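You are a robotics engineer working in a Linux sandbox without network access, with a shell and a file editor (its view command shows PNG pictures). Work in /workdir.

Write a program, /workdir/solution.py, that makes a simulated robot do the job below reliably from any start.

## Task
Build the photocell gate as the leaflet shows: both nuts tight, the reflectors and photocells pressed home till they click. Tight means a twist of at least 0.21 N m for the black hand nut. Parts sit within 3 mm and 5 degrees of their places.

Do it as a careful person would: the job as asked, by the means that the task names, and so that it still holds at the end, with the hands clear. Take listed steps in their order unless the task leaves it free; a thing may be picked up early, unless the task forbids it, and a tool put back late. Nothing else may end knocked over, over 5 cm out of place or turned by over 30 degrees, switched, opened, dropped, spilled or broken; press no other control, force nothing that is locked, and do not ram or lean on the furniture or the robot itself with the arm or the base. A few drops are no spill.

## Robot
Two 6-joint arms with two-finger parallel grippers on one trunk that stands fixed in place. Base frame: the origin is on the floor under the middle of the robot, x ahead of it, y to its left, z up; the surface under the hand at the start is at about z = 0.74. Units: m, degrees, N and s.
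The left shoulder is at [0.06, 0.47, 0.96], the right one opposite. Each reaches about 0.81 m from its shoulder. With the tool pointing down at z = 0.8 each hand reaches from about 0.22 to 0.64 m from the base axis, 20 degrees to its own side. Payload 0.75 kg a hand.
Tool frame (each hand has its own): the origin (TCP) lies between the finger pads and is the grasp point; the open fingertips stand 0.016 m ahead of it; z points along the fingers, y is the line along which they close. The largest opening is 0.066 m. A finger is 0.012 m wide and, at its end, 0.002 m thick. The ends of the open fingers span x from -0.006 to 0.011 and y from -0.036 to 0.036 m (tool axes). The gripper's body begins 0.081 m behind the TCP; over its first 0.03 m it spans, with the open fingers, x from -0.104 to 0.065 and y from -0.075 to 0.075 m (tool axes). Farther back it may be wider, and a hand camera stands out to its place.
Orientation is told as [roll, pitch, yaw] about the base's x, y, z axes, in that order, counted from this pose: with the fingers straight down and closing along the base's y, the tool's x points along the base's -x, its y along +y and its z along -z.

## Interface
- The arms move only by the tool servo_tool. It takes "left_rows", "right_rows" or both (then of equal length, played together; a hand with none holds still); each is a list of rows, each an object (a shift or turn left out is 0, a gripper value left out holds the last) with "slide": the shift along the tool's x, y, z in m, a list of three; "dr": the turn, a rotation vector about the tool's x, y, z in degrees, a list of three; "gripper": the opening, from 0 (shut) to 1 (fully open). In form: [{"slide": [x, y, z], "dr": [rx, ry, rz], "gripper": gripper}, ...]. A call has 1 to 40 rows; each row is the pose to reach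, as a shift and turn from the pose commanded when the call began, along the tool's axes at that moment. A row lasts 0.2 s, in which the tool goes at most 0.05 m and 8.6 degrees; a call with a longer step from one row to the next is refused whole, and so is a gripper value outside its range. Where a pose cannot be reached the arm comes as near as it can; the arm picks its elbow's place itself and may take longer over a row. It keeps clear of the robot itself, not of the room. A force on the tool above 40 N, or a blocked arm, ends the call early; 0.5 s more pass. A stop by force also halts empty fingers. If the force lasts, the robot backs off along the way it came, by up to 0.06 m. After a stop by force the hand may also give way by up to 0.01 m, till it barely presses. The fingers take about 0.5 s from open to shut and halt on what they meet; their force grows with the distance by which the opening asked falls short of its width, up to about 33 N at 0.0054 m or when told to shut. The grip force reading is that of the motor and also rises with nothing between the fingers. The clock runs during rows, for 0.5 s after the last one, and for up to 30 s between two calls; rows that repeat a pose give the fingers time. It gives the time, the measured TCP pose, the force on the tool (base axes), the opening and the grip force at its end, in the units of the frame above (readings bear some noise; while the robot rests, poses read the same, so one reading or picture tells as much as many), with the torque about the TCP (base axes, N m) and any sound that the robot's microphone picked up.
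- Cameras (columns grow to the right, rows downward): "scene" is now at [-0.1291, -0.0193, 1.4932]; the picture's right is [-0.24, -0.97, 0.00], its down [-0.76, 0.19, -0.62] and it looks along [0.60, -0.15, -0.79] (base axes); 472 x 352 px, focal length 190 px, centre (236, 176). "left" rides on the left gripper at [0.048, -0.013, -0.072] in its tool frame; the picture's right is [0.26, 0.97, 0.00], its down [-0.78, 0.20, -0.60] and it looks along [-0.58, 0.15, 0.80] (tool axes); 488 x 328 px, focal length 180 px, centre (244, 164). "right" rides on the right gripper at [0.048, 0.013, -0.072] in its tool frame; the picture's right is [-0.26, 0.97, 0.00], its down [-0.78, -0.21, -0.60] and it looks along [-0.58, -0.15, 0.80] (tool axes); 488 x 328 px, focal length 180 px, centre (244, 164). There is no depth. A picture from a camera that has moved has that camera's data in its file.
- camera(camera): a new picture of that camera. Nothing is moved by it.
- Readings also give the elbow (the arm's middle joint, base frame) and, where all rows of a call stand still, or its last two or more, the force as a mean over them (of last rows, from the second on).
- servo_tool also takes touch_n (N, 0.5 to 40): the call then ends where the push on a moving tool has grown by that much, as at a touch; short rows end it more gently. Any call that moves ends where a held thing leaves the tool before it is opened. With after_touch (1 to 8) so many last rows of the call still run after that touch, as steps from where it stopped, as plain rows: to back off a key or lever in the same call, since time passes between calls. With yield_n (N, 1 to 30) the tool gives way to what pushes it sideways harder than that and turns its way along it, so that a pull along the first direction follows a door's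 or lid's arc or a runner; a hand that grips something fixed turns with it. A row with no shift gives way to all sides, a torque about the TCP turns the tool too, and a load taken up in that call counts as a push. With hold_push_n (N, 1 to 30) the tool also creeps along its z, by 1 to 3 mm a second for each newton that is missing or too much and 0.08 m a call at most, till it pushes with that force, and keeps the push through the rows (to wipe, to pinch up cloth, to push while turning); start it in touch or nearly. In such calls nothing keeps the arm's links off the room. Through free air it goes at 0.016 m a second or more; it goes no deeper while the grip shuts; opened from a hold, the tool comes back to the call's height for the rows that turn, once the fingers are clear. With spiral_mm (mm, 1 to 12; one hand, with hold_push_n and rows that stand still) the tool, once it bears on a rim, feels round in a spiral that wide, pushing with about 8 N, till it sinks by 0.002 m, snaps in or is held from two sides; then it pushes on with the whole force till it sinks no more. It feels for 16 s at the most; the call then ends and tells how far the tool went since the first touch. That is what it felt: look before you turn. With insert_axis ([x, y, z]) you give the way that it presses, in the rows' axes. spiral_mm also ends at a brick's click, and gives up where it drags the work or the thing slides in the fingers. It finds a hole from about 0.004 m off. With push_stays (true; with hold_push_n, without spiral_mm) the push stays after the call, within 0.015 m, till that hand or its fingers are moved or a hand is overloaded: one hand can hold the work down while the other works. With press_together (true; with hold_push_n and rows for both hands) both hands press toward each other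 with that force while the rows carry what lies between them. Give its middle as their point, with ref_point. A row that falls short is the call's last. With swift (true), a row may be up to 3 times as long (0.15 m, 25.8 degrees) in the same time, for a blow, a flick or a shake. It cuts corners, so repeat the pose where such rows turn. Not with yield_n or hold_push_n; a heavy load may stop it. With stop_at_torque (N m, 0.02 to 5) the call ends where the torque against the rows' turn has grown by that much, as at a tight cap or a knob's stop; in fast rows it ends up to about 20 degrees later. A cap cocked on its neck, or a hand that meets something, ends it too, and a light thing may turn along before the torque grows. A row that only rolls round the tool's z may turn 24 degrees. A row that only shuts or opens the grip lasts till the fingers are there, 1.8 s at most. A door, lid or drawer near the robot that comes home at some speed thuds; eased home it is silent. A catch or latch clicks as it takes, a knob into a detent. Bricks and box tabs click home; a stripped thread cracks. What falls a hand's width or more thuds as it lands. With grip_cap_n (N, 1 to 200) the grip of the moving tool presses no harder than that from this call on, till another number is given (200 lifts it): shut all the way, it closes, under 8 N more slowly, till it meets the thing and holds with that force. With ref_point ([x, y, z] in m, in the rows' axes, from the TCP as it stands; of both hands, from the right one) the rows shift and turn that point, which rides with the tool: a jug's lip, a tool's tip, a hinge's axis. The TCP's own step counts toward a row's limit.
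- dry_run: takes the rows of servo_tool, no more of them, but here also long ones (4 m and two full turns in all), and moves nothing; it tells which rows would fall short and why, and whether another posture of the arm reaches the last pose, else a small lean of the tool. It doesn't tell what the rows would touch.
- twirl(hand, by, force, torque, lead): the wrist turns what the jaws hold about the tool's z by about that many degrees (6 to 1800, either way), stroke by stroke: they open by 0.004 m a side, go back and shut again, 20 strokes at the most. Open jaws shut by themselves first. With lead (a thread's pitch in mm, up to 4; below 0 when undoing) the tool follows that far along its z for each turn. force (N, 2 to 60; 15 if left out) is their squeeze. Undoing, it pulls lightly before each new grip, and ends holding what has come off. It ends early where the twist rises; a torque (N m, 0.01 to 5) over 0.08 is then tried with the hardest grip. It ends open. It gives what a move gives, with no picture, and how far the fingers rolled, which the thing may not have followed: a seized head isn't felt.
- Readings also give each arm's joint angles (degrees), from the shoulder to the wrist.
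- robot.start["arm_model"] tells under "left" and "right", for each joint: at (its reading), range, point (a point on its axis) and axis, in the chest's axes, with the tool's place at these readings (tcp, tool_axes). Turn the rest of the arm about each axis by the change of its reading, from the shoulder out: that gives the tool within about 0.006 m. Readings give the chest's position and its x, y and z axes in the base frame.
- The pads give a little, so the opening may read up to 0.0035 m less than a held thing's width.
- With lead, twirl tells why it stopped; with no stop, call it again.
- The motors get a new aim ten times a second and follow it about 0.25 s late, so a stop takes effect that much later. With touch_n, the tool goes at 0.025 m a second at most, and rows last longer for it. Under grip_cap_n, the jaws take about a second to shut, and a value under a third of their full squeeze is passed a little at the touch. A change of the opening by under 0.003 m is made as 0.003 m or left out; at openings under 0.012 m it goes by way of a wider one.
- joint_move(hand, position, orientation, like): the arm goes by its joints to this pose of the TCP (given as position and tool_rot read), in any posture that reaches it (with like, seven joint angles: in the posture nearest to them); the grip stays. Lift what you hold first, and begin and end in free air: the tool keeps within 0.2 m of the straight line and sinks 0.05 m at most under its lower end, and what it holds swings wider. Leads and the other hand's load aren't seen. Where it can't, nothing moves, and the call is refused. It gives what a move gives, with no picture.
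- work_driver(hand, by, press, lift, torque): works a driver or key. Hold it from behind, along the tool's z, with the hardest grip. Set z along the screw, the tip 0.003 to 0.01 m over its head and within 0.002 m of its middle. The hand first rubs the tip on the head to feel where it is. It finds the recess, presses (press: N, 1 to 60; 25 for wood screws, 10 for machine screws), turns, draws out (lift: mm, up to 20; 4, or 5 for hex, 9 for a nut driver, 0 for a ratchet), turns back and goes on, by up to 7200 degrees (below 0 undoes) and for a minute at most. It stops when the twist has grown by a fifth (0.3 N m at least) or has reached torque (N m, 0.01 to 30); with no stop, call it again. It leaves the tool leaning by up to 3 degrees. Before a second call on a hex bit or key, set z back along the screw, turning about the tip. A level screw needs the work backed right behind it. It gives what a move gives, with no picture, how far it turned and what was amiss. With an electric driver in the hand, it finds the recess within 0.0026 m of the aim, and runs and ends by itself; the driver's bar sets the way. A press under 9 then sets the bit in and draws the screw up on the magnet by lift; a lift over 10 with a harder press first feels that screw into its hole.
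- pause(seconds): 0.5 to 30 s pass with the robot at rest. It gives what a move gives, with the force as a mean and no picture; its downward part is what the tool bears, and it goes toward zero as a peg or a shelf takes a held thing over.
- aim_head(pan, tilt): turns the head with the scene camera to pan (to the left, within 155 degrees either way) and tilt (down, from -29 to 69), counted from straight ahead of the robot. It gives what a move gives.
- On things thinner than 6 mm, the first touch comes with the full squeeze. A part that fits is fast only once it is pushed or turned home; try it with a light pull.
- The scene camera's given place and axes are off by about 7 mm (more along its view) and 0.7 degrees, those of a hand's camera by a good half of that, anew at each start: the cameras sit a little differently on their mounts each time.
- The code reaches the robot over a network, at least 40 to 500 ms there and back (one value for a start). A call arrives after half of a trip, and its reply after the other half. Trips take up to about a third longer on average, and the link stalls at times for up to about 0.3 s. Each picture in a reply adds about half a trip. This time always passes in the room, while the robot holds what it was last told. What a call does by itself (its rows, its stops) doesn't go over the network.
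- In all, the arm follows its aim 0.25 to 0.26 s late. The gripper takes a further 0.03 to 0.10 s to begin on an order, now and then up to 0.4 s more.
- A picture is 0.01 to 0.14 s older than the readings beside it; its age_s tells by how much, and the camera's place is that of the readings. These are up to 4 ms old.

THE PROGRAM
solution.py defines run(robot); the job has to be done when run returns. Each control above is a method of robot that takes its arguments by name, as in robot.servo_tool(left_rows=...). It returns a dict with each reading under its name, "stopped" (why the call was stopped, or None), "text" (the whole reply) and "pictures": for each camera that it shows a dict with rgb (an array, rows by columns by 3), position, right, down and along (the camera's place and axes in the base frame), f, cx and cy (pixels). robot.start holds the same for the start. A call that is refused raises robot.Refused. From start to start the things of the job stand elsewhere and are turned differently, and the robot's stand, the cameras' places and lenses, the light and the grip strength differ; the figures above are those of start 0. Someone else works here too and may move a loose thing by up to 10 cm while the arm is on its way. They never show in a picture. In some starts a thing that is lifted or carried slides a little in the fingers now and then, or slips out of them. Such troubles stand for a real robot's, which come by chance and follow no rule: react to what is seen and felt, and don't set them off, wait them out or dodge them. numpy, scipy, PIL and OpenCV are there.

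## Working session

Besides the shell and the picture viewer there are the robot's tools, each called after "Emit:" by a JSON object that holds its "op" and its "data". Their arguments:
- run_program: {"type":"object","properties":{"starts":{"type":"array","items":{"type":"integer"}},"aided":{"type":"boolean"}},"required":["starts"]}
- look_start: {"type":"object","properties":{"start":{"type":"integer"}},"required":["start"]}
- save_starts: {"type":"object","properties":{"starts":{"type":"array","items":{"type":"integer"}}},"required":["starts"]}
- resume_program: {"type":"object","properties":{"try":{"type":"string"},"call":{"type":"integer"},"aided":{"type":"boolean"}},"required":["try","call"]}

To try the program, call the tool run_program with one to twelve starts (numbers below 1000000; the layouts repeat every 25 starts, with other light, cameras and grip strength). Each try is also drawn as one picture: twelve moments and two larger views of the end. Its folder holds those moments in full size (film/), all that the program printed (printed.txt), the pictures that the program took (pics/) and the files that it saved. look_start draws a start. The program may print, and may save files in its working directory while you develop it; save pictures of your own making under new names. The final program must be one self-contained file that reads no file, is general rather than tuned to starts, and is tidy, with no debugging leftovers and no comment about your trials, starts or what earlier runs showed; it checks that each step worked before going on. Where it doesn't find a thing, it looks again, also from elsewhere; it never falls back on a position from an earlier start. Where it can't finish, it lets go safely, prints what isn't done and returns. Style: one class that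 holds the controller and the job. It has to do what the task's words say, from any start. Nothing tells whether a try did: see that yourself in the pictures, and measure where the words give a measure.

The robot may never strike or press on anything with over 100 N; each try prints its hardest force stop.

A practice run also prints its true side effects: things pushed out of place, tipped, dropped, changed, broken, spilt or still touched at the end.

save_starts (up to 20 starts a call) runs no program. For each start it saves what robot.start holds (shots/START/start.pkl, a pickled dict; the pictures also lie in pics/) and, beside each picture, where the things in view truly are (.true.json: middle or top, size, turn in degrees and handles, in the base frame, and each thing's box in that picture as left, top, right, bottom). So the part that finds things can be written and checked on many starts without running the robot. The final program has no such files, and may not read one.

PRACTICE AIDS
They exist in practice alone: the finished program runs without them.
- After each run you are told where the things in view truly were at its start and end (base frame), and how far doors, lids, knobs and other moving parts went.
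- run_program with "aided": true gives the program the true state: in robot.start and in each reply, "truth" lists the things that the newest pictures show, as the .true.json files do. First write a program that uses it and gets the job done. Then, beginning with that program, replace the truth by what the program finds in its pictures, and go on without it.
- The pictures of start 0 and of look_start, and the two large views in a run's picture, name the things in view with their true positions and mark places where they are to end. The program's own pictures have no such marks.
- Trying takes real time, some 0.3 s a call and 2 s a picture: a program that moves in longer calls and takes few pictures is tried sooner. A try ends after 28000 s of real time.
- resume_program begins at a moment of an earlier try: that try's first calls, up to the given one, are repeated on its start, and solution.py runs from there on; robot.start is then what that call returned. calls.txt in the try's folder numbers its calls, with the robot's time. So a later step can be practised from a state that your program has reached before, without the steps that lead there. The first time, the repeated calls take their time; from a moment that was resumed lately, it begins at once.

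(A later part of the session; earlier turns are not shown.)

```bash
cd /workdir; cat > lay.py <<'E'
import json,pickle
for s in range(27):
    T={}
    for c in ['scene','left','right']:
        for t in json.load(open(f'shots/{s}/pics/000_{c}.true.json'))['things']:
            T[(t['name'],tuple(t['centre']))]=t
    d=pickle.load(open(f'shots/{s}/start.pkl','rb'))
    print('==',s,d['pictures']['scene']['position'],d['pictures']['scene']['f'],d['pictures']['left']['f'],d['pictures']['left']['rgb'].shape, d['chest position'], d['chest axes'][0])
    by={}
    for (n,c),t in T.items(): by.setdefault(n,[]).append((c,t['yaw'],t['tilt'],t['size']))
    for n in sorted(by): print('  ',n,by[n][0][3],' '.join(f"({c[0]:.3f},{c[1]:.3f},{c[2]:.3f} y{y:.0f} t{ti})" for c,y,ti,_ in by[n]))
E
python3 lay.py
```

```text
== 0 [-0.1291 -0.0193  1.4932] 190.3 180.2 (328, 488, 3) [-0.0001, 0.0, 0.9603] [1.0, -0.0002, 0.0]
   barrel photocell [0.025, 0.025, 0.085] (0.253,-0.245,0.783 y68 t0) (0.509,-0.330,0.783 y133 t0) (0.562,-0.318,0.783 y-153 t0)
   black hand nut [0.03, 0.03, 0.017] (0.634,-0.267,0.748 y-156 t0) (0.455,-0.165,0.748 y-64 t0)
   cross bar [0.252, 0.032, 0.015] (0.610,0.054,0.747 y77 t0)
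   gate base [0.27, 0.08, 0.038] (0.470,0.025,0.759 y-90 t0)
   gate post [0.015, 0.015, 0.143] (0.560,0.296,0.816 y-90 t0) (0.560,0.244,0.816 y-90 t0)
   guide block [0.028, 0.08, 0.03] (0.344,0.085,0.755 y110 t0) (0.338,0.197,0.755 y171 t0)
   reflector [0.03, 0.03, 0.014] (0.305,-0.222,0.747 y-148 t0) (0.312,-0.319,0.747 y-96 t0) (0.341,-0.006,0.747 y-111 t0)
== 1 [-0.122  -0.0106  1.5009] 223.7 180.2 (328, 488, 3) [0.0001, 0.0001, 0.96] [1.0, -0.0002, 0.0]
   barrel photocell [0.025, 0.025, 0.085] (0.279,-0.337,0.783 y-83 t0) (0.374,-0.136,0.783 y121 t0) (0.661,-0.349,0.753 y92 t90)
   black hand nut [0.03, 0.03, 0.017] (0.417,-0.077,0.748 y77 t0) (0.632,-0.378,0.748 y-100 t0)
   cross bar [0.252, 0.032, 0.015] (0.621,0.037,0.747 y-82 t0)
   gate base [0.27, 0.08, 0.038] (0.422,0.052,0.759 y20 t0)
   gate post [0.015, 0.015, 0.143] (0.560,0.296,0.816 y-90 t0) (0.560,0.244,0.816 y-90 t0)
   guide block [0.028, 0.08, 0.03] (0.349,0.241,0.755 y87 t0) (0.637,0.348,0.755 y-159 t0)
   reflector [0.03, 0.03, 0.014] (0.712,-0.310,0.747 y20 t0) (0.256,-0.170,0.747 y51 t0) (0.473,-0.307,0.747 y8 t0)
== 2 [-0.1221  0.0233  1.505 ] 184.3 180.2 (328, 488, 3) [-0.0, -0.0001, 0.9601] [1.0, -0.0002, 0.0]
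   barrel photocell [0.025, 0.025, 0.085] (0.377,0.011,0.783 y-43 t0) (0.482,-0.270,0.783 y-94 t0) (0.365,-0.238,0.783 y84 t0)
   black hand nut [0.03, 0.03, 0.017] (0.343,-0.049,0.748 y156 t0) (0.681,-0.196,0.748 y90 t0)
   cross bar [0.252, 0.032, 0.015] (0.598,0.033,0.747 y104 t0)
   gate base [0.27, 0.08, 0.038] (0.470,0.024,0.759 y-90 t0)
   gate post [0.015, 0.015, 0.143] (0.560,0.296,0.816 y-90 t0) (0.560,0.244,0.816 y-90 t0)
   guide block [0.028, 0.08, 0.03] (0.338,0.329,0.755 y141 t0) (0.514,0.445,0.755 y93 t0)
   reflector [0.03, 0.03, 0.014] (0.338,0.101,0.747 y18 t0) (0.511,-0.142,0.747 y-179 t0) (0.547,-0.212,0.747 y118 t0)
== 3 [-0.135   0.0052  1.484 ] 244.8 180.2 (328, 488, 3) [-0.0002, 0.0001, 0.9601] [1.0, -0.0002, 0.0]
   barrel photocell [0.025, 0.025, 0.085] (0.387,-0.217,0.783 y-116 t0) (0.538,-0.043,0.783 y-89 t0) (0.527,-0.251,0.783 y-87 t0)
   black hand nut [0.03, 0.03, 0.017] (0.529,-0.119,0.748 y174 t0) (0.703,-0.182,0.748 y120 t0)
   cross bar [0.252, 0.032, 0.015] (0.610,0.059,0.747 y-81 t0)
   gate base [0.27, 0.08, 0.038] (0.410,0.052,0.759 y-3 t0)
   gate post [0.015, 0.015, 0.143] (0.560,0.296,0.816 y-90 t0) (0.560,0.244,0.816 y-90 t0)
   guide block [0.028, 0.08, 0.03] (0.262,0.256,0.755 y-24 t0) (0.485,0.165,0.755 y-11 t0)
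   reflector [0.03, 0.03, 0.014] (0.445,-0.137,0.747 y144 t0) (0.367,-0.281,0.747 y156 t0) (0.530,-0.301,0.747 y-128 t0)
== 4 [-0.1185 -0.0034  1.5059] 186.6 180.2 (328, 488, 3) [-0.0001, 0.0002, 0.9599] [1.0, -0.0002, 0.0]
   barrel photocell [0.025, 0.025, 0.085] (0.643,-0.338,0.783 y94 t0) (0.431,-0.233,0.783 y164 t0) (0.506,-0.054,0.783 y93 t0)
   black hand nut [0.03, 0.03, 0.017] (0.507,-0.300,0.748 y-89 t0) (0.399,-0.054,0.748 y138 t0)
   cross bar [0.252, 0.032, 0.015] (0.597,0.062,0.747 y74 t0)
   gate base [0.27, 0.08, 0.038] (0.370,0.144,0.759 y23 t0)
   gate post [0.015, 0.015, 0.143] (0.560,0.296,0.816 y-90 t0) (0.560,0.244,0.816 y-90 t0)
   guide block [0.028, 0.08, 0.03] (0.400,0.343,0.755 y163 t0) (0.652,0.340,0.755 y-174 t0)
   reflector [0.03, 0.03, 0.014] (0.488,-0.110,0.747 y-139 t0) (0.460,-0.179,0.747 y-76 t0)
== 5 [-0.1343 -0.0081  1.485 ] 183.7 180.2 (328, 488, 3) [-0.0002, 0.0001, 0.9601] [1.0, -0.0002, 0.0]
   barrel photocell [0.025, 0.025, 0.085] (0.604,-0.030,0.783 y-62 t0) (0.589,0.096,0.783 y71 t0) (0.382,-0.146,0.783 y-151 t0)
   black hand nut [0.03, 0.03, 0.017] (0.292,-0.258,0.748 y-164 t0) (0.465,-0.298,0.748 y61 t0)
   cross bar [0.252, 0.032, 0.015] (0.376,0.270,0.747 y-26 t0)
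   gate base [0.27, 0.08, 0.038] (0.488,0.024,0.759 y-95 t0)
   gate post [0.015, 0.015, 0.143] (0.560,0.296,0.816 y-90 t0) (0.560,0.244,0.816 y-90 t0)
   guide block [0.028, 0.08, 0.03] (0.546,0.395,0.755 y-52 t0) (0.337,-0.026,0.755 y42 t0)
   reflector [0.03, 0.03, 0.014] (0.513,-0.211,0.747 y101 t0) (0.394,-0.229,0.747 y148 t0) (0.575,-0.085,0.747 y-177 t0)
== 6 [-0.1208 -0.0111  1.503 ] 242.7 180.2 (328, 488, 3) [0.0001, 0.0, 0.96] [1.0, -0.0002, 0.0]
   barrel photocell [0.025, 0.025, 0.085] (0.660,-0.344,0.783 y-30 t0) (0.511,-0.122,0.783 y-97 t0) (0.490,-0.366,0.783 y-66 t0)
   black hand nut [0.03, 0.03, 0.017] (0.480,-0.238,0.748 y-80 t0) (0.510,-0.060,0.748 y-141 t0)
   cross bar [0.252, 0.032, 0.015] (0.636,0.030,0.747 y-92 t0)
   gate base [0.27, 0.08, 0.038] (0.361,0.054,0.759 y110 t0)
   gate post [0.015, 0.015, 0.143] (0.560,0.296,0.816 y-90 t0) (0.560,0.244,0.816 y-90 t0)
   guide block [0.028, 0.08, 0.03] (0.453,0.293,0.755 y-152 t0) (0.506,0.152,0.755 y107 t0)
   reflector [0.03, 0.03, 0.014] (0.717,-0.302,0.747 y-51 t0) (0.536,0.078,0.747 y114 t0) (0.413,-0.279,0.747 y-24 t0)
== 7 [-0.1299 -0.0129  1.4906] 209.2 180.2 (328, 488, 3) [0.0, -0.0001, 0.9598] [1.0, -0.0002, 0.0]
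   barrel photocell [0.025, 0.025, 0.085] (0.546,-0.164,0.783 y9 t0) (0.623,-0.225,0.783 y-114 t0) (0.743,-0.183,0.783 y-166 t0)
   black hand nut [0.03, 0.03, 0.017] (0.431,-0.359,0.748 y105 t0) (0.359,-0.198,0.748 y-45 t0)
   cross bar [0.252, 0.032, 0.015] (0.587,0.082,0.747 y-88 t0)
   gate base [0.27, 0.08, 0.038] (0.459,0.075,0.759 y80 t0)
   gate post [0.015, 0.015, 0.143] (0.560,0.296,0.816 y-90 t0) (0.560,0.244,0.816 y-90 t0)
   guide block [0.028, 0.08, 0.03] (0.540,0.377,0.755 y-99 t0) (0.269,0.205,0.755 y-109 t0)
   reflector [0.03, 0.03, 0.014] (0.420,-0.207,0.747 y99 t0) (0.488,-0.265,0.747 y99 t0) (0.289,-0.297,0.747 y69 t0)
== 8 [-0.1342  0.0028  1.4847] 220.9 180.2 (328, 488, 3) [-0.0001, -0.0001, 0.9599] [1.0, 0.0, 0.0]
   barrel photocell [0.025, 0.025, 0.085] (0.382,-0.024,0.783 y112 t0) (0.557,-0.253,0.785 y-104 t2) (0.258,-0.132,0.783 y173 t0)
   black hand nut [0.03, 0.03, 0.017] (0.366,0.086,0.748 y-26 t0) (0.615,-0.379,0.748 y64 t0)
   cross bar [0.252, 0.032, 0.015] (0.586,0.059,0.747 y-87 t0)
   gate base [0.27, 0.08, 0.038] (0.490,0.034,0.759 y-88 t0)
   gate post [0.015, 0.015, 0.143] (0.560,0.296,0.816 y-90 t0) (0.560,0.244,0.816 y-90 t0)
   guide block [0.028, 0.08, 0.03] (0.480,0.356,0.755 y68 t0) (0.664,0.351,0.755 y132 t0)
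   reflector [0.03, 0.03, 0.014] (0.345,-0.207,0.747 y169 t0) (0.322,-0.381,0.747 y-27 t0) (0.412,-0.222,0.747 y-129 t0)
== 9 [-0.1254 -0.0025  1.4951] 241.9 180.2 (328, 488, 3) [-0.0001, -0.0, 0.96] [1.0, 0.0, 0.0]
   barrel photocell [0.025, 0.025, 0.085] (0.443,-0.129,0.783 y73 t0) (0.435,-0.226,0.783 y151 t0) (0.372,-0.271,0.783 y-36 t0)
   black hand nut [0.03, 0.03, 0.017] (0.359,-0.024,0.748 y-33 t0) (0.648,-0.149,0.748 y59 t0)
   cross bar [0.252, 0.032, 0.015] (0.588,0.057,0.747 y-86 t0)
   gate base [0.27, 0.08, 0.038] (0.487,0.061,0.759 y-93 t0)
   gate post [0.015, 0.015, 0.143] (0.560,0.296,0.816 y-90 t0) (0.560,0.244,0.816 y-90 t0)
   guide block [0.028, 0.08, 0.03] (0.424,0.298,0.755 y29 t0) (0.244,0.056,0.755 y-45 t0)
   leaflet [0.42, 0.193, 0.265] (0.766,0.134,0.873 y-92 t0)
   reflector [0.03, 0.03, 0.014] (0.321,-0.332,0.747 y-164 t0) (0.382,-0.121,0.747 y21 t0) (0.363,0.100,0.747 y-72 t0)
== 10 [-0.1286  0.0067  1.4912] 210.1 180.2 (328, 488, 3) [-0.0, -0.0, 0.96] [1.0, -0.0002, 0.0]
   barrel photocell [0.025, 0.025, 0.085] (0.525,0.023,0.783 y-156 t0) (0.658,-0.262,0.783 y0 t0) (0.290,-0.282,0.783 y137 t0)
   black hand nut [0.03, 0.03, 0.017] (0.604,-0.383,0.748 y-178 t0) (0.492,-0.032,0.748 y-95 t0)
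   cross bar [0.252, 0.032, 0.015] (0.413,0.012,0.747 y-98 t0)
   gate base [0.27, 0.08, 0.038] (0.409,0.305,0.759 y-91 t0)
   gate post [0.015, 0.015, 0.143] (0.560,0.296,0.816 y-90 t0) (0.560,0.244,0.816 y-90 t0)
   guide block [0.028, 0.08, 0.03] (0.543,0.404,0.755 y14 t0) (0.611,0.107,0.755 y-137 t0)
   leaflet [0.42, 0.193, 0.265] (0.797,0.045,0.873 y-86 t0)
   reflector [0.03, 0.03, 0.014] (0.747,-0.270,0.747 y-108 t0) (0.535,-0.199,0.747 y86 t0) (0.280,-0.174,0.747 y-18 t0)
== 11 [-0.1352  0.0098  1.4843] 219.8 180.2 (328, 488, 3) [0.0, 0.0, 0.9598] [1.0, -0.0002, 0.0]
   barrel photocell [0.025, 0.025, 0.085] (0.611,-0.140,0.785 y149 t2) (0.421,-0.251,0.783 y-168 t0) (0.552,-0.173,0.783 y76 t0)
   black hand nut [0.03, 0.03, 0.017] (0.376,-0.057,0.748 y-166 t0) (0.492,-0.205,0.748 y-122 t0)
   cross bar [0.252, 0.032, 0.015] (0.591,0.072,0.747 y-98 t0)
   gate base [0.27, 0.08, 0.038] (0.475,0.045,0.759 y-88 t0)
   gate post [0.015, 0.015, 0.143] (0.560,0.296,0.816 y-90 t0) (0.560,0.244,0.816 y-90 t0)
   guide block [0.028, 0.08, 0.03] (0.487,0.239,0.755 y149 t0) (0.344,0.157,0.755 y114 t0)
   reflector [0.03, 0.03, 0.014] (0.534,-0.322,0.747 y129 t0) (0.336,-0.190,0.747 y-48 t0) (0.387,0.054,0.747 y-50 t0)
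== 12 [-0.1191  0.0084  1.5053] 185.5 180.2 (328, 488, 3) [-0.0, 0.0002, 0.9599] [1.0, -0.0002, 0.0]
   barrel photocell [0.025, 0.025, 0.085] (0.459,-0.150,0.783 y-15 t0) (0.294,-0.311,0.783 y-2 t0) (0.642,-0.032,0.783 y-105 t0)
   black hand nut [0.03, 0.03, 0.017] (0.227,-0.122,0.748 y-126 t0) (0.311,-0.114,0.748 y-67 t0)
   cross bar [0.252, 0.032, 0.015] (0.580,0.035,0.747 y-90 t0)
   gate base [0.27, 0.08, 0.038] (0.392,0.091,0.759 y-55 t0)
   gate post [0.015, 0.015, 0.143] (0.560,0.296,0.816 y-90 t0) (0.560,0.244,0.816 y-90 t0)
   guide block [0.028, 0.08, 0.03] (0.629,0.252,0.755 y110 t0) (0.562,0.410,0.755 y97 t0)
   reflector [0.03, 0.03, 0.014] (0.397,-0.089,0.747 y77 t0) (0.635,-0.170,0.747 y-133 t0)
== 13 [-1.2950e-01  1.0000e-03  1.4898e+00] 187.7 180.2 (328, 488, 3) [-0.0001, 0.0001, 0.96] [1.0, -0.0002, 0.0]
   barrel photocell [0.025, 0.025, 0.085] (0.621,-0.156,0.783 y-47 t0) (0.423,-0.285,0.783 y103 t0) (0.395,0.068,0.783 y-124 t0)
   black hand nut [0.03, 0.03, 0.017] (0.644,-0.057,0.748 y-27 t0) (0.495,-0.219,0.748 y-99 t0)
   cross bar [0.252, 0.032, 0.015] (0.578,0.073,0.747 y-90 t0)
   gate base [0.27, 0.08, 0.038] (0.482,-0.007,0.759 y-86 t0)
   gate post [0.015, 0.015, 0.143] (0.560,0.296,0.816 y-90 t0) (0.560,0.244,0.816 y-90 t0)
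   guide block [0.028, 0.08, 0.03] (0.299,0.234,0.755 y145 t0) (0.568,0.392,0.755 y-26 t0)
   reflector [0.03, 0.03, 0.014] (0.550,-0.249,0.747 y110 t0) (0.336,-0.106,0.747 y-74 t0) (0.361,-0.251,0.747 y-85 t0)
== 14 [-0.1233 -0.0066  1.4983] 242.8 180.2 (328, 488, 3) [0.0, 0.0002, 0.96] [1.0, 0.0, 0.0]
   barrel photocell [0.025, 0.025, 0.085] (0.468,-0.152,0.783 y-145 t0) (0.374,-0.083,0.783 y131 t0) (0.471,-0.353,0.783 y157 t0)
   black hand nut [0.03, 0.03, 0.017] (0.388,-0.154,0.748 y-20 t0) (0.550,-0.387,0.748 y50 t0)
   cross bar [0.252, 0.032, 0.015] (0.595,0.053,0.747 y77 t0)
   gate base [0.27, 0.08, 0.038] (0.472,0.033,0.759 y-91 t0)
   gate post [0.015, 0.015, 0.143] (0.560,0.296,0.816 y-90 t0) (0.560,0.244,0.816 y-90 t0)
   guide block [0.028, 0.08, 0.03] (0.347,-0.008,0.755 y-157 t0) (0.471,0.419,0.755 y-72 t0)
   reflector [0.03, 0.03, 0.014] (0.620,-0.212,0.747 y-159 t0) (0.527,-0.143,0.747 y62 t0) (0.679,-0.321,0.747 y-11 t0)
== 15 [-0.1372  0.0099  1.4823] 205.3 180.2 (328, 488, 3) [0.0, 0.0002, 0.96] [1.0, 0.0, 0.0]
   barrel photocell [0.025, 0.025, 0.085] (0.510,-0.243,0.783 y-117 t0) (0.492,-0.317,0.783 y66 t0) (0.449,-0.170,0.783 y32 t0)
   black hand nut [0.03, 0.03, 0.017] (0.489,-0.098,0.748 y78 t0) (0.480,-0.383,0.748 y-103 t0)
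   cross bar [0.252, 0.032, 0.015] (0.527,0.071,0.747 y95 t0)
   gate base [0.27, 0.08, 0.038] (0.331,0.110,0.759 y94 t0)
   gate post [0.015, 0.015, 0.143] (0.560,0.296,0.816 y-90 t0) (0.560,0.244,0.816 y-90 t0)
   guide block [0.028, 0.08, 0.03] (0.425,0.232,0.755 y159 t0) (0.485,0.268,0.755 y-177 t0)
   leaflet [0.42, 0.193, 0.265] (0.760,0.156,0.873 y-88 t0)
   reflector [0.03, 0.03, 0.014] (0.445,-0.040,0.747 y143 t0) (0.605,-0.013,0.747 y-96 t0) (0.674,-0.369,0.747 y-38 t0)
== 16 [-0.1286  0.0117  1.4919] 214.0 180.2 (328, 488, 3) [-0.0001, 0.0, 0.96] [1.0, -0.0002, 0.0]
   barrel photocell [0.025, 0.025, 0.085] (0.496,-0.297,0.783 y-39 t0) (0.661,-0.276,0.783 y118 t0) (0.282,-0.124,0.783 y26 t0)
   black hand nut [0.03, 0.03, 0.017] (0.554,-0.392,0.748 y-92 t0) (0.292,-0.253,0.748 y66 t0)
   cross bar [0.252, 0.032, 0.015] (0.618,0.037,0.747 y-86 t0)
   gate base [0.27, 0.08, 0.038] (0.451,-0.018,0.759 y-96 t0)
   gate post [0.015, 0.015, 0.143] (0.560,0.296,0.816 y-90 t0) (0.560,0.244,0.816 y-90 t0)
   guide block [0.028, 0.08, 0.03] (0.367,0.264,0.755 y71 t0) (0.450,0.356,0.755 y116 t0)
   reflector [0.03, 0.03, 0.014] (0.321,0.031,0.747 y-71 t0) (0.495,-0.205,0.747 y1 t0) (0.389,-0.267,0.747 y53 t0)
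== 17 [-0.1298  0.0151  1.4911] 181.6 180.2 (328, 488, 3) [0.0001, -0.0001, 0.96] [1.0, -0.0002, 0.0]
   barrel photocell [0.025, 0.025, 0.085] (0.778,-0.302,0.783 y-24 t0) (0.674,-0.380,0.783 y150 t0) (0.672,-0.284,0.783 y-150 t0)
   black hand nut [0.03, 0.03, 0.017] (0.529,-0.277,0.748 y-131 t0) (0.582,-0.385,0.748 y-149 t0)
   cross bar [0.252, 0.032, 0.015] (0.636,0.043,0.747 y-74 t0)
   gate base [0.27, 0.08, 0.038] (0.418,-0.085,0.759 y-167 t0)
   gate post [0.015, 0.015, 0.143] (0.610,0.296,0.816 y-90 t0) (0.610,0.244,0.816 y-90 t0)
   guide block [0.028, 0.08, 0.03] (0.485,0.340,0.755 y115 t0) (0.467,0.083,0.755 y60 t0)
   reflector [0.03, 0.03, 0.014] (0.416,-0.272,0.747 y86 t0) (0.580,-0.200,0.747 y17 t0) (0.511,0.178,0.747 y11 t0)
== 18 [-0.1242 -0.0062  1.497 ] 224.8 180.2 (328, 488, 3) [0.0001, -0.0001, 0.96] [1.0, 0.0, 0.0]
   barrel photocell [0.025, 0.025, 0.085] (0.480,-0.246,0.783 y-90 t0) (0.679,-0.185,0.783 y-23 t0) (0.539,-0.206,0.783 y-5 t0)
   black hand nut [0.03, 0.03, 0.017] (0.478,-0.074,0.748 y164 t0) (0.412,-0.233,0.748 y-129 t0)
   cross bar [0.252, 0.032, 0.015] (0.580,0.035,0.747 y-90 t0)
   gate base [0.27, 0.08, 0.038] (0.374,0.063,0.759 y-152 t0)
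   gate post [0.015, 0.015, 0.143] (0.560,0.296,0.816 y-90 t0) (0.560,0.244,0.816 y-90 t0)
   guide block [0.028, 0.08, 0.03] (0.411,0.313,0.755 y39 t0) (0.474,-0.144,0.755 y116 t0)
   leaflet [0.42, 0.193, 0.265] (0.797,0.115,0.873 y-83 t0)
   reflector [0.03, 0.03, 0.014] (0.643,-0.059,0.747 y87 t0) (0.493,-0.393,0.747 y66 t0) (0.484,-0.300,0.747 y-108 t0)
== 19 [-0.1212  0.0048  1.5014] 176.4 180.2 (328, 488, 3) [0.0001, -0.0, 0.96] [1.0, -0.0002, 0.0]
   barrel photocell [0.025, 0.025, 0.085] (0.412,-0.017,0.783 y-102 t0) (0.441,-0.100,0.783 y14 t0) (0.628,-0.172,0.783 y170 t0)
   black hand nut [0.03, 0.03, 0.017] (0.419,-0.327,0.748 y-72 t0) (0.475,-0.231,0.748 y-34 t0)
   cross bar [0.252, 0.032, 0.015] (0.600,0.053,0.747 y-106 t0)
   gate base [0.27, 0.08, 0.038] (0.391,0.102,0.759 y178 t0)
   gate post [0.015, 0.015, 0.143] (0.560,0.296,0.816 y-90 t0) (0.560,0.244,0.816 y-90 t0)
   guide block [0.028, 0.08, 0.03] (0.399,0.217,0.755 y73 t0) (0.432,0.307,0.755 y-43 t0)
   reflector [0.03, 0.03, 0.014] (0.354,0.013,0.747 y-106 t0) (0.499,-0.343,0.747 y4 t0)
== 20 [-0.1211  0.0151  1.5035] 178.4 180.2 (328, 488, 3) [0.0001, 0.0001, 0.96] [1.0, 0.0, 0.0]
   barrel photocell [0.025, 0.025, 0.085] (0.372,-0.199,0.783 y0 t0) (0.653,-0.230,0.783 y142 t0) (0.611,-0.032,0.783 y150 t0)
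   black hand nut [0.03, 0.03, 0.017] (0.526,-0.100,0.748 y166 t0) (0.546,-0.223,0.748 y-50 t0)
   cross bar [0.252, 0.032, 0.015] (0.493,0.091,0.747 y86 t0)
   gate base [0.27, 0.08, 0.038] (0.357,0.027,0.759 y82 t0)
   gate post [0.015, 0.015, 0.143] (0.560,0.296,0.816 y-90 t0) (0.560,0.244,0.816 y-90 t0)
   guide block [0.028, 0.08, 0.03] (0.404,0.247,0.755 y106 t0) (0.384,0.343,0.755 y-90 t0)
   reflector [0.03, 0.03, 0.014] (0.617,-0.393,0.747 y-116 t0) (0.482,-0.311,0.747 y-50 t0) (0.546,-0.396,0.747 y-114 t0)
== 21 [-0.117  -0.009   1.5093] 177.7 180.2 (328, 488, 3) [-0.0, 0.0, 0.9601] [1.0, -0.0002, 0.0]
   barrel photocell [0.025, 0.025, 0.085] (0.624,-0.026,0.783 y118 t0) (0.415,-0.296,0.783 y-154 t0) (0.485,-0.191,0.783 y-13 t0)
   black hand nut [0.03, 0.03, 0.017] (0.639,-0.273,0.748 y170 t0) (0.507,-0.134,0.748 y-119 t0)
   cross bar [0.252, 0.032, 0.015] (0.344,-0.241,0.747 y80 t0)
   gate base [0.27, 0.08, 0.038] (0.424,0.091,0.759 y-10 t0)
   gate post [0.015, 0.015, 0.143] (0.560,0.296,0.816 y-90 t0) (0.560,0.244,0.816 y-90 t0)
   guide block [0.028, 0.08, 0.03] (0.402,0.278,0.755 y100 t0) (0.393,0.374,0.755 y32 t0)
   leaflet [0.42, 0.193, 0.265] (0.798,-0.033,0.873 y-87 t0)
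   reflector [0.03, 0.03, 0.014] (0.458,-0.032,0.747 y139 t0) (0.443,-0.366,0.747 y86 t0) (0.428,-0.171,0.747 y92 t0)
== 22 [-0.1274 -0.0081  1.4929] 241.4 180.2 (328, 488, 3) [0.0, -0.0002, 0.96] [1.0, -0.0002, 0.0]
   barrel photocell [0.025, 0.025, 0.085] (0.324,-0.059,0.783 y154 t0) (0.460,-0.200,0.783 y139 t0) (0.530,-0.258,0.783 y68 t0)
   black hand nut [0.03, 0.03, 0.017] (0.251,-0.162,0.748 y-176 t0) (0.670,-0.314,0.748 y-81 t0)
   cross bar [0.252, 0.032, 0.015] (0.580,0.035,0.747 y-90 t0)
   gate base [0.27, 0.08, 0.038] (0.484,0.057,0.759 y-100 t0)
   gate post [0.015, 0.015, 0.143] (0.560,0.296,0.816 y-90 t0) (0.560,0.244,0.816 y-90 t0)
   guide block [0.028, 0.08, 0.03] (0.634,0.096,0.755 y-13 t0) (0.403,0.337,0.755 y-10 t0)
   reflector [0.03, 0.03, 0.014] (0.595,-0.381,0.747 y-55 t0) (0.250,-0.012,0.747 y-150 t0) (0.395,-0.358,0.747 y-137 t0)
== 23 [-0.1226 -0.0078  1.4996] 203.9 180.2 (328, 488, 3) [-0.0, -0.0, 0.9601] [1.0, -0.0002, 0.0]
   barrel photocell [0.025, 0.025, 0.085] (0.631,0.112,0.783 y-129 t0) (0.459,-0.262,0.783 y-110 t0) (0.527,-0.220,0.783 y-105 t0)
   black hand nut [0.03, 0.03, 0.017] (0.371,-0.094,0.748 y167 t0) (0.667,-0.164,0.748 y-163 t0)
   cross bar [0.252, 0.032, 0.015] (0.576,0.082,0.747 y-90 t0)
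   gate base [0.27, 0.08, 0.038] (0.383,0.113,0.759 y9 t0)
   gate post [0.015, 0.015, 0.143] (0.560,0.296,0.816 y-90 t0) (0.560,0.244,0.816 y-90 t0)
   guide block [0.028, 0.08, 0.03] (0.591,0.411,0.755 y-19 t0) (0.266,0.309,0.755 y-75 t0)
   reflector [0.03, 0.03, 0.014] (0.433,-0.352,0.747 y-37 t0) (0.476,-0.068,0.747 y120 t0) (0.528,-0.158,0.747 y-48 t0)
== 24 [-0.1247  0.0127  1.4973] 206.9 180.2 (328, 488, 3) [0.0001, 0.0002, 0.9602] [1.0, 0.0, 0.0]
   barrel photocell [0.025, 0.025, 0.085] (0.296,-0.206,0.783 y179 t0) (0.535,-0.403,0.783 y18 t0) (0.405,-0.094,0.783 y18 t0)
   black hand nut [0.03, 0.03, 0.017] (0.459,-0.030,0.748 y163 t0) (0.352,-0.206,0.748 y-140 t0)
   cross bar [0.252, 0.032, 0.015] (0.485,0.106,0.747 y-168 t0)
   gate base [0.27, 0.08, 0.038] (0.374,0.275,0.759 y177 t0)
   gate post [0.015, 0.015, 0.143] (0.560,0.296,0.816 y-90 t0) (0.560,0.244,0.816 y-90 t0)
   guide block [0.028, 0.08, 0.03] (0.399,0.398,0.755 y-28 t0) (0.630,0.307,0.755 y-166 t0)
   reflector [0.03, 0.03, 0.014] (0.491,-0.084,0.747 y162 t0) (0.644,-0.261,0.747 y-104 t0) (0.354,-0.064,0.747 y-87 t0)
== 25 [-0.135   0.0092  1.4844] 216.9 180.2 (328, 488, 3) [0.0001, 0.0, 0.96] [1.0, -0.0002, 0.0]
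   barrel photocell [0.025, 0.025, 0.085] (0.253,-0.245,0.783 y68 t0) (0.509,-0.330,0.783 y133 t0) (0.562,-0.318,0.783 y-153 t0)
   black hand nut [0.03, 0.03, 0.017] (0.634,-0.267,0.748 y-156 t0) (0.455,-0.165,0.748 y-64 t0)
   cross bar [0.252, 0.032, 0.015] (0.610,0.054,0.747 y77 t0)
   gate base [0.27, 0.08, 0.038] (0.470,0.025,0.759 y-90 t0)
   gate post [0.015, 0.015, 0.143] (0.560,0.296,0.816 y-90 t0) (0.560,0.244,0.816 y-90 t0)
   guide block [0.028, 0.08, 0.03] (0.344,0.085,0.755 y110 t0) (0.338,0.197,0.755 y171 t0)
   reflector [0.03, 0.03, 0.014] (0.305,-0.222,0.747 y-148 t0) (0.312,-0.319,0.747 y-96 t0) (0.341,-0.006,0.747 y-111 t0)
== 26 [-0.1222 -0.0033  1.4997] 233.9 180.2 (328, 488, 3) [0.0001, 0.0, 0.96] [1.0, -0.0002, 0.0]
   barrel photocell [0.025, 0.025, 0.085] (0.279,-0.337,0.783 y-83 t0) (0.374,-0.136,0.783 y121 t0) (0.661,-0.349,0.753 y92 t90)
   black hand nut [0.03, 0.03, 0.017] (0.417,-0.077,0.748 y77 t0) (0.632,-0.378,0.748 y-100 t0)
   cross bar [0.252, 0.032, 0.015] (0.621,0.037,0.747 y-82 t0)
   gate base [0.27, 0.08, 0.038] (0.422,0.052,0.759 y20 t0)
   gate post [0.015, 0.015, 0.143] (0.560,0.296,0.816 y-90 t0) (0.560,0.244,0.816 y-90 t0)
   guide block [0.028, 0.08, 0.03] (0.349,0.241,0.755 y87 t0) (0.637,0.348,0.755 y-159 t0)
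   reflector [0.03, 0.03, 0.014] (0.712,-0.310,0.747 y20 t0) (0.256,-0.170,0.747 y51 t0) (0.473,-0.307,0.747 y8 t0)
```

```bash
cd /workdir; cat > lib0.py <<'E'
import numpy as np, pickle
from scipy.spatial.transform import Rotation as Rot
R0=np.diag([-1.,1.,-1.])
def rpy2R(r): return Rot.from_euler('xyz',r,degrees=True).as_matrix()@R0
def R2rpy(R): return Rot.from_matrix(R@R0.T).as_euler('xyz',degrees=True)
class X:
    def __init__(s,robot):
        s.r=robot; s.last=robot.start
        s.cmd={h:s.pose(h) for h in('left','right')}
    def pose(s,h): return np.array(s.last[h+'_position']),rpy2R(s.last[h+'_tool_rot'])
    def rows(s,h,p,R,step=0.04,ang=7,g=None):
        p0,Rc=s.cmd[h]
        d=Rc.T@(np.array(p)-p0); rv=Rot.from_matrix(Rc.T@R).as_rotvec(degrees=True)
        n=int(max(1,np.ceil(np.linalg.norm(d)/step),np.ceil(np.linalg.norm(rv)/ang)))
        rows=[{'slide':(d*(i+1)/n).tolist(),'dr':(rv*(i+1)/n).tolist()} for i in range(n)]
        if g is not None:
            for r in rows: r['gripper']=g
        return rows
    def move(s,h,p,R,step=0.04,ang=7,g=None,hold=1,**k):
        rows=s.rows(h,p,R,step,ang,g); rows+=[rows[-1]]*hold
        s.last=s.r.servo_tool(**{h+'_rows':rows},**k)
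        s.cmd[h]=(np.array(p,float),R)
        q,Q=s.pose(h)
        print(h,'cmd',np.round(p,4),np.round(R2rpy(R),1),'err mm',np.round((q-p)*1e3,1),np.round(Rot.from_matrix(Q@R.T).as_rotvec(degrees=True),1),'F',s.last[h+'_ft_force'],'w',s.last[h+'_gripper_width'],s.last['stopped'],list(s.last.get('pictures',{})))
        return s.last
E
cat lib0.py > solution.py; cat >> solution.py <<'E'
def run(robot):
    x=X(robot)
    r=x.move('left',[0.45,0.2,1.0],rpy2R([0,-25,0]))
    print(r['text'])
    r=robot.camera(camera='left'); print(r['text'], r.keys())
    for y in (0.2,0.1,0.0):
      for z,xx in ((1.0,0.68),(0.92,0.63)):
        x.move('left',[xx,y,z],rpy2R([0,-25,-10]))
        robot.camera(camera='left')
    x.move('left',[0.4,0.3,1.0],rpy2R([0,0,0]))
    robot.camera(camera='scene')
E
```

```text
(no output)
```

Emit:
{"op": "run_program", "data": {"starts": [9], "aided": true}}

```text
start 9: the program ran to its end; ended at 15 s after 16 calls; force stops 0; side effects: none; picture: runs/004_start9/film.png
truly, at the start (base frame, m): gate base middle [0.487, 0.061, 0.759], turned -93.0 degrees; gate post middle [0.56, 0.296, 0.816], turned -90.0 degrees; guide block middle [0.424, 0.298, 0.755], turned 29.0 degrees; gate post middle [0.56, 0.244, 0.816], turned -90.0 degrees; guide block middle [0.244, 0.056, 0.755], turned -45.0 degrees; cross bar middle [0.588, 0.057, 0.747], turned -86.0 degrees; black hand nut middle [0.359, -0.024, 0.748], turned -33.0 degrees; black hand nut middle [0.648, -0.149, 0.748], turned 59.0 degrees; barrel photocell middle [0.443, -0.129, 0.783], turned 73.0 degrees; reflector middle [0.321, -0.332, 0.747], turned -164.0 degrees; barrel photocell middle [0.435, -0.226, 0.783], turned 151.0 degrees; reflector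 middle [0.382, -0.121, 0.747], turned 21.0 degrees; barrel photocell middle [0.372, -0.271, 0.783], turned -36.0 degrees; reflector middle [0.363, 0.1, 0.747], turned -72.0 degrees; leaflet middle [0.766, 0.134, 0.873], turned -92.0 degrees
truly, at the end (base frame, m): gate base middle [0.487, 0.061, 0.759], turned -93.0 degrees; gate post middle [0.56, 0.296, 0.816], turned -90.0 degrees; guide block middle [0.424, 0.298, 0.755], turned 29.0 degrees; gate post middle [0.56, 0.244, 0.816], turned -90.0 degrees; guide block middle [0.244, 0.056, 0.755], turned -45.0 degrees; cross bar middle [0.588, 0.057, 0.747], turned -86.0 degrees; black hand nut middle [0.359, -0.024, 0.748], turned -33.0 degrees; black hand nut middle [0.648, -0.149, 0.748], turned 59.0 degrees; barrel photocell middle [0.443, -0.129, 0.783], turned 73.0 degrees; reflector middle [0.321, -0.332, 0.747], turned -164.0 degrees; barrel photocell middle [0.435, -0.226, 0.783], turned 151.0 degrees; reflector middle [0.382, -0.121, 0.747], turned 21.0 degrees; barrel photocell middle [0.372, -0.271, 0.783], turned -36.0 degrees; reflector middle [0.363, 0.1, 0.747], turned -72.0 degrees
left cmd [0.45 0.2  1.  ] [  0. -25.   0.] err mm [ 0.7 -3.3 -3.6] [ 0.   0.6 -0.4] F [10.0, -8.3, 1.6] w 0.0661 None []
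time: 1.6
left_position: [0.4507, 0.1967, 0.9964]
left_tool_rot: [0.0, -24.4, -0.4]
left_ft_force: [10.0, -8.3, 1.6]
left_torque: [0.08, 0.17, -0.04]
left_gripper_width: 0.0661
left_grasp_force: 0.0
left_joint angles: [41.5, 11.5, 0.0, 90.7, -18.3, 60.2, 47.7]
left_elbow: [0.1489, 0.3919, 1.2419]
right_position: [0.3846, -0.2582, 1.0553]
right_tool_rot: [-0.7, 0.9, 0.2]
right_ft_force: [-2.3, -2.0, -1.8]
right_torque: [0.11, -0.04, 0.03]
right_gripper_width: 0.0661
right_grasp_force: 0.1
right_joint angles: [33.2, 6.2, 0.0, 83.1, -0.1, 91.8, 32.9]
right_elbow: [0.1369, -0.42, 1.252]
left joints allow a turn about the tool's z of: [220.0, -120.0]
chest position: [-0.0001, -0.0, 0.96]
chest axes: [[1.0, 0.0, 0.0], [0.0, 1.0, 0.0], [0.0, 0.0, 1.0]]
head pan, tilt: [-1.7, 50.5]
taken dict_keys(['stopped', 'text', 'taken', 'truth', 'pictures'])
left cmd [0.68 0.2  1.  ] [  0. -25. -10.] err mm [-33.9  -0.6   7. ] [-1.  -0.7  1.8] F [-2.1, 1.1, 2.3] w 0.0661 None []
left cmd [0.63 0.2  0.92] [  0. -25. -10.] err mm [-34.3   0.  -12.2] [0.2 1.1 1.3] F [14.1, -7.9, -1.0] w 0.0661 None []
left cmd [0.68 0.1  1.  ] [  0. -25. -10.] err mm [-55.1  43.3 -43.1] [0.3 1.1 1.8] F [3.2, -2.4, 0.2] w 0.0661 None []
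left cmd [0.63 0.1  0.92] [  0. -25. -10.] err mm [-58.5  44.2 -47.9] [0.9 1.6 1.3] F [-4.0, 2.8, -3.4] w 0.0661 None []
left cmd [0.68 0.   1.  ] [  0. -25. -10.] err mm [-76.7  92.9 -82.5] [0.3 0.7 1.9] F [1.6, -2.2, -0.7] w 0.0661 None []
left cmd [0.63 0.   0.92] [  0. -25. -10.] err mm [-82.9  95.3 -91.5] [1.4 1.6 1.4] F [-0.8, 0.7, -5.1] w 0.0661 None []
left cmd [0.4 0.3 1. ] [0. 0. 0.] err mm [-85.4  82.6 -76.3] [-0.8 -0.5  1.1] F [7.6, -3.9, 0.5] w 0.0661 None []
```

```bash
cd /workdir; ls -R runs/004_start9; cat runs/004_start9/calls.txt | cut -c1-200; cat > mont.py <<'E'
import sys,cv2,numpy as np
def mont(files,out,cols=2,scale=1.5,rot=True):
    ims=[]
    for f in files:
        im=cv2.imread(f) if isinstance(f,str) else f
        if rot and isinstance(f,str) and 'scene' not in f and 'film' not in f: im=im[::-1,::-1].copy()
        im=cv2.resize(im,None,fx=scale,fy=scale,interpolation=cv2.INTER_CUBIC)
        if isinstance(f,str): cv2.putText(im,f.split('/')[-1][:-4],(3,14),0,0.5,(0,255,255),1)
        ims.append(im)
    H=max(i.shape[0] for i in ims);W=max(i.shape[1] for i in ims)
    rows=(len(ims)+cols-1)//cols
    M=np.zeros((rows*H,cols*W,3),np.uint8)
    for k,i in enumerate(ims): M[k//cols*H:k//cols*H+i.shape[0],k%cols*W:k%cols*W+i.shape[1]]=i
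    cv2.imwrite(out,M)
if __name__=='__main__':
    mont(sys.argv[4:],sys.argv[1],int(sys.argv[2]),float(sys.argv[3]))
E
python3 mont.py /tmp/m.png 2 1.5 $(ls runs/004_start9/pics/*left.png | tail -6)
```

```text
runs/004_start9:
calls.txt
film
film.png
pics
printed.txt
solution.py

runs/004_start9/film:
00_0s.png
01_0s.png
02_6s.png
03_6s.png
04_6s.png
05_12s.png
06_12s.png
07_15s.png
08_15s.png
09_15s.png
10_15s.png
11_15s.png

runs/004_start9/pics:
000_left.json
000_left.png
000_right.json
000_right.png
000_scene.json
000_scene.png
002_left.json
002_left.png
004_left.json
004_left.png
007_left.json
007_left.png
009_left.json
009_left.png
011_left.json
011_left.png
013_left.json
013_left.png
016_left.json
016_left.png
018_scene.json
018_scene.png
1 1.6 s servo_tool
2 1.8 s camera
3 4.0 s servo_tool
4 4.0 s camera
5 5.7 s servo_tool
6 5.8 s camera
7 7.2 s servo_tool
8 7.3 s camera
9 8.8 s servo_tool
10 8.9 s camera
11 10.3 s servo_tool
12 10.4 s camera
13 12.0 s servo_tool
14 12.1 s camera
15 15.0 s servo_tool
16 15.1 s camera
```

View /tmp/m.png

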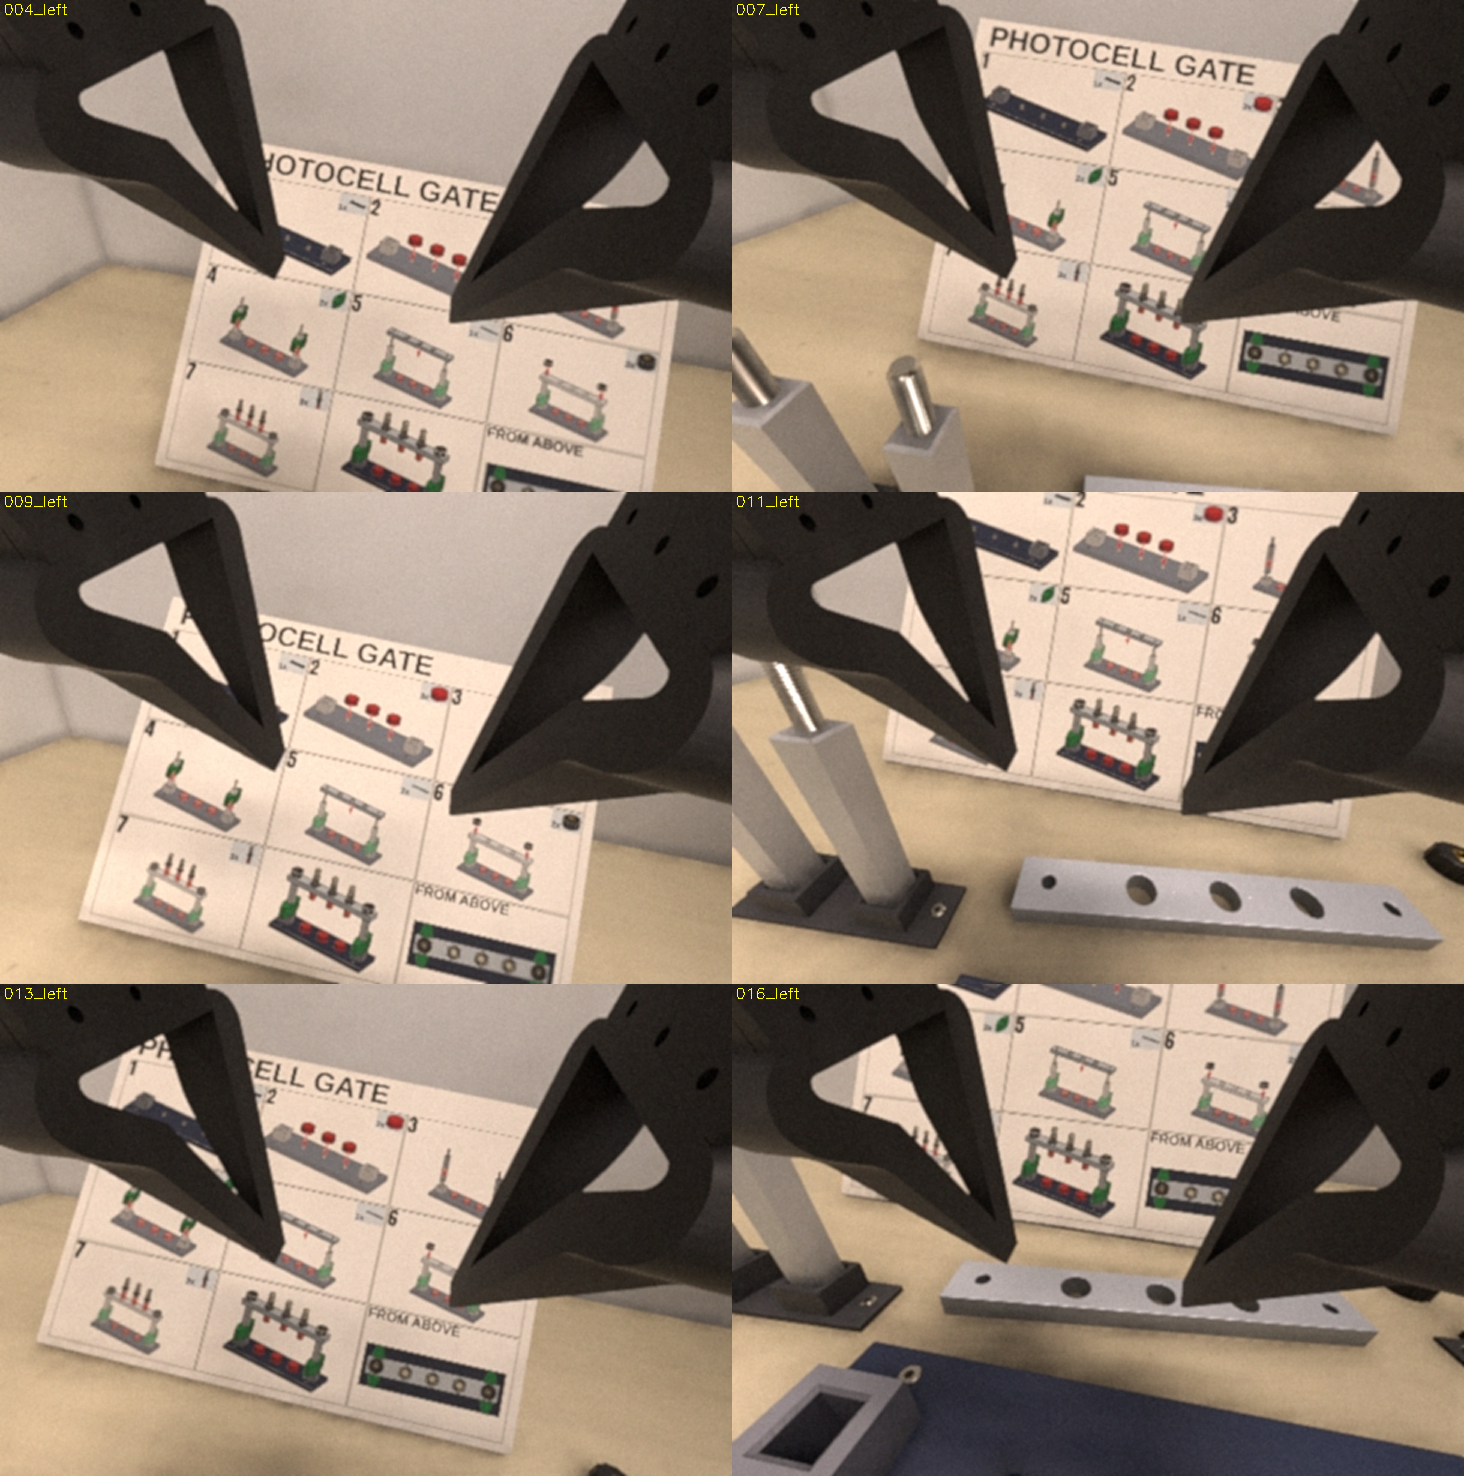

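```bash
cd /workdir; cat > kin.py <<'E'
import numpy as np
from scipy.spatial.transform import Rotation as Rot
R0=np.diag([-1.,1.,-1.])
def rpy2R(r): return Rot.from_euler('xyz',r,degrees=True).as_matrix()@R0
def R2rpy(R): return Rot.from_matrix(R@R0.T).as_euler('xyz',degrees=True)
def Rz(a): c,s=np.cos(a),np.sin(a); return np.array([[c,-s,0],[s,c,0],[0,0,1.]])
def Ry(a): c,s=np.cos(a),np.sin(a); return np.array([[c,0,s],[0,1.,0],[-s,0,c]])
def Rx(a): c,s=np.cos(a),np.sin(a); return np.array([[1.,0,0],[0,c,-s],[0,s,c]])
SH={'left':np.array([0.06,0.47,0.96]),'right':np.array([0.06,-0.47,0.96])}
SG={'left':np.array([-1,1,1,-1,1,-1.]),'right':np.ones(6)}
UP=np.array([0.05955,0,0.3]); L2=0.3; L3=0.1997
def fk(h,q):
    q=np.radians(q)*SG[h]
    R=Rz(q[0])@Ry(q[1]); p=SH[h]+R@UP
    R=R@Ry(q[2]); p=p+R[:,2]*L2
    R=R@Rz(q[3])@Ry(q[4])@Rz(q[5]); p=p+R[:,2]*L3
    return p,R
def ik(h,p,R):
    w=np.array(p)-R[:,2]*L3-SH[h]
    a=np.arctan2(w[1],w[0]); r=np.hypot(w[0],w[1]); d=np.hypot(r,w[2]); L1=np.linalg.norm(UP); off=np.arctan2(UP[0],UP[2])
    if d>=L1+L2: return None
    b=np.arccos((L1*L1+d*d-L2*L2)/(2*L1*d)); e=np.pi-np.arccos((L1*L1+L2*L2-d*d)/(2*L1*L2))
    q2=np.arctan2(r,w[2])-b-off; q3=e+off
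    M=(Rz(a)@Ry(q2+q3)).T@R
    q5=np.arccos(np.clip(M[2,2],-1,1)); q4=np.arctan2(M[1,2],M[0,2]); q6=np.arctan2(M[2,1],-M[2,0])
    return np.degrees([a,q2,q3,q4,q5,q6])*SG[h]
if __name__=='__main__':
    import pickle
    for s in range(5):
        d=pickle.load(open(f'shots/{s}/start.pkl','rb'))
        for h in SH:
            m=d['arm_model'][h]; q=np.delete(m['at'],2)
            p,R=fk(h,q); P=d[h+'_position']; Q=rpy2R(d[h+'_tool_rot'])
            c=d['pictures'][h]; C=np.c_[c['right'],c['down'],c['along']]
            print(np.round((p-P)*1e3,1),np.round(Rot.from_matrix(R@Q.T).as_rotvec(degrees=True),2),np.round(ik(h,P,Q)-q,2),np.round(R.T@(c['position']-P),4),np.round(R.T@C,4).T.ravel())
E
python3 kin.py
```

```text
[-0.   0.1  0.1] [ 0.04  0.03 -0.09] [ 0.01 -0.02  0.04  0.   -0.07  0.09] [ 0.0479 -0.0116 -0.0717] [ 0.2547  0.967   0.     -0.7756  0.2043 -0.5971 -0.5774  0.152   0.8021]
[-0.1 -0.  -0. ] [0.03 0.03 0.1 ] [ 0.02  0.01 -0.02 -0.04  0.    0.12] [ 0.0483  0.0132 -0.0727] [-0.2586  0.966   0.     -0.7748 -0.2074 -0.5971 -0.5767 -0.1544  0.8022]
[-0.2  0.1  0.1] [ 0.    0.05 -0.02] [ 0.01  0.03 -0.03 -0.04 -0.02  0.03] [ 0.0477 -0.0132 -0.072 ] [ 2.574e-01  9.663e-01 -1.000e-04 -7.748e-01  2.063e-01 -5.976e-01
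 -5.775e-01  1.539e-01  8.017e-01]
[-0.   0.   0.1] [-0.05  0.08  0.1 ] [ 0.01 -0.07  0.12 -0.03 -0.14  0.11] [ 0.048   0.0128 -0.0728] [-2.559e-01  9.667e-01 -9.000e-04 -7.751e-01 -2.058e-01 -5.974e-01
 -5.777e-01 -1.521e-01  8.019e-01]
[-0.   0.   0.3] [ 0.03  0.01 -0.04] [-0.01 -0.01  0.07  0.01 -0.09  0.04] [ 0.0482 -0.0116 -0.0722] [ 0.2572  0.9664 -0.0016 -0.7755  0.2053 -0.5969 -0.5766  0.1548  0.8023]
[-0.1  0.1 -0. ] [0.04 0.01 0.08] [-0.    0.   -0.01 -0.03  0.03  0.07] [ 0.0484  0.0134 -0.0726] [-0.2559  0.9667 -0.002  -0.7757 -0.2066 -0.5964 -0.5769 -0.1511  0.8028]
[-0.1 -0.   0.2] [-0.02  0.01 -0.05] [-0.01  0.02  0.01 -0.02 -0.02  0.04] [ 0.0485 -0.0139 -0.0722] [ 2.570e-01  9.664e-01 -4.000e-04 -7.754e-01  2.059e-01 -5.969e-01
 -5.768e-01  1.537e-01  8.024e-01]
[-0.1  0.3 -0.2] [0.04 0.04 0.07] [-0.   -0.03  0.   -0.06  0.04  0.08] [ 0.0485  0.0127 -0.0724] [-2.565e-01  9.665e-01 -6.000e-04 -7.755e-01 -2.062e-01 -5.968e-01
 -5.770e-01 -1.525e-01  8.024e-01]
[-0.1  0.1 -0.2] [-0.01  0.04 -0.01] [ 0.01  0.02 -0.06 -0.03  0.02  0.03] [ 0.0479 -0.0116 -0.0717] [ 0.2565  0.9665  0.001  -0.775   0.2062 -0.5974 -0.5776  0.1523  0.802 ]
[-0.1  0.1  0.1] [-0.04  0.06  0.02] [-0.02 -0.04  0.07 -0.01 -0.1   0.  ] [ 0.0483  0.0132 -0.0729] [-2.570e-01  9.664e-01  9.000e-04 -7.752e-01 -2.057e-01 -5.974e-01
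 -5.772e-01 -1.543e-01  8.019e-01]
```

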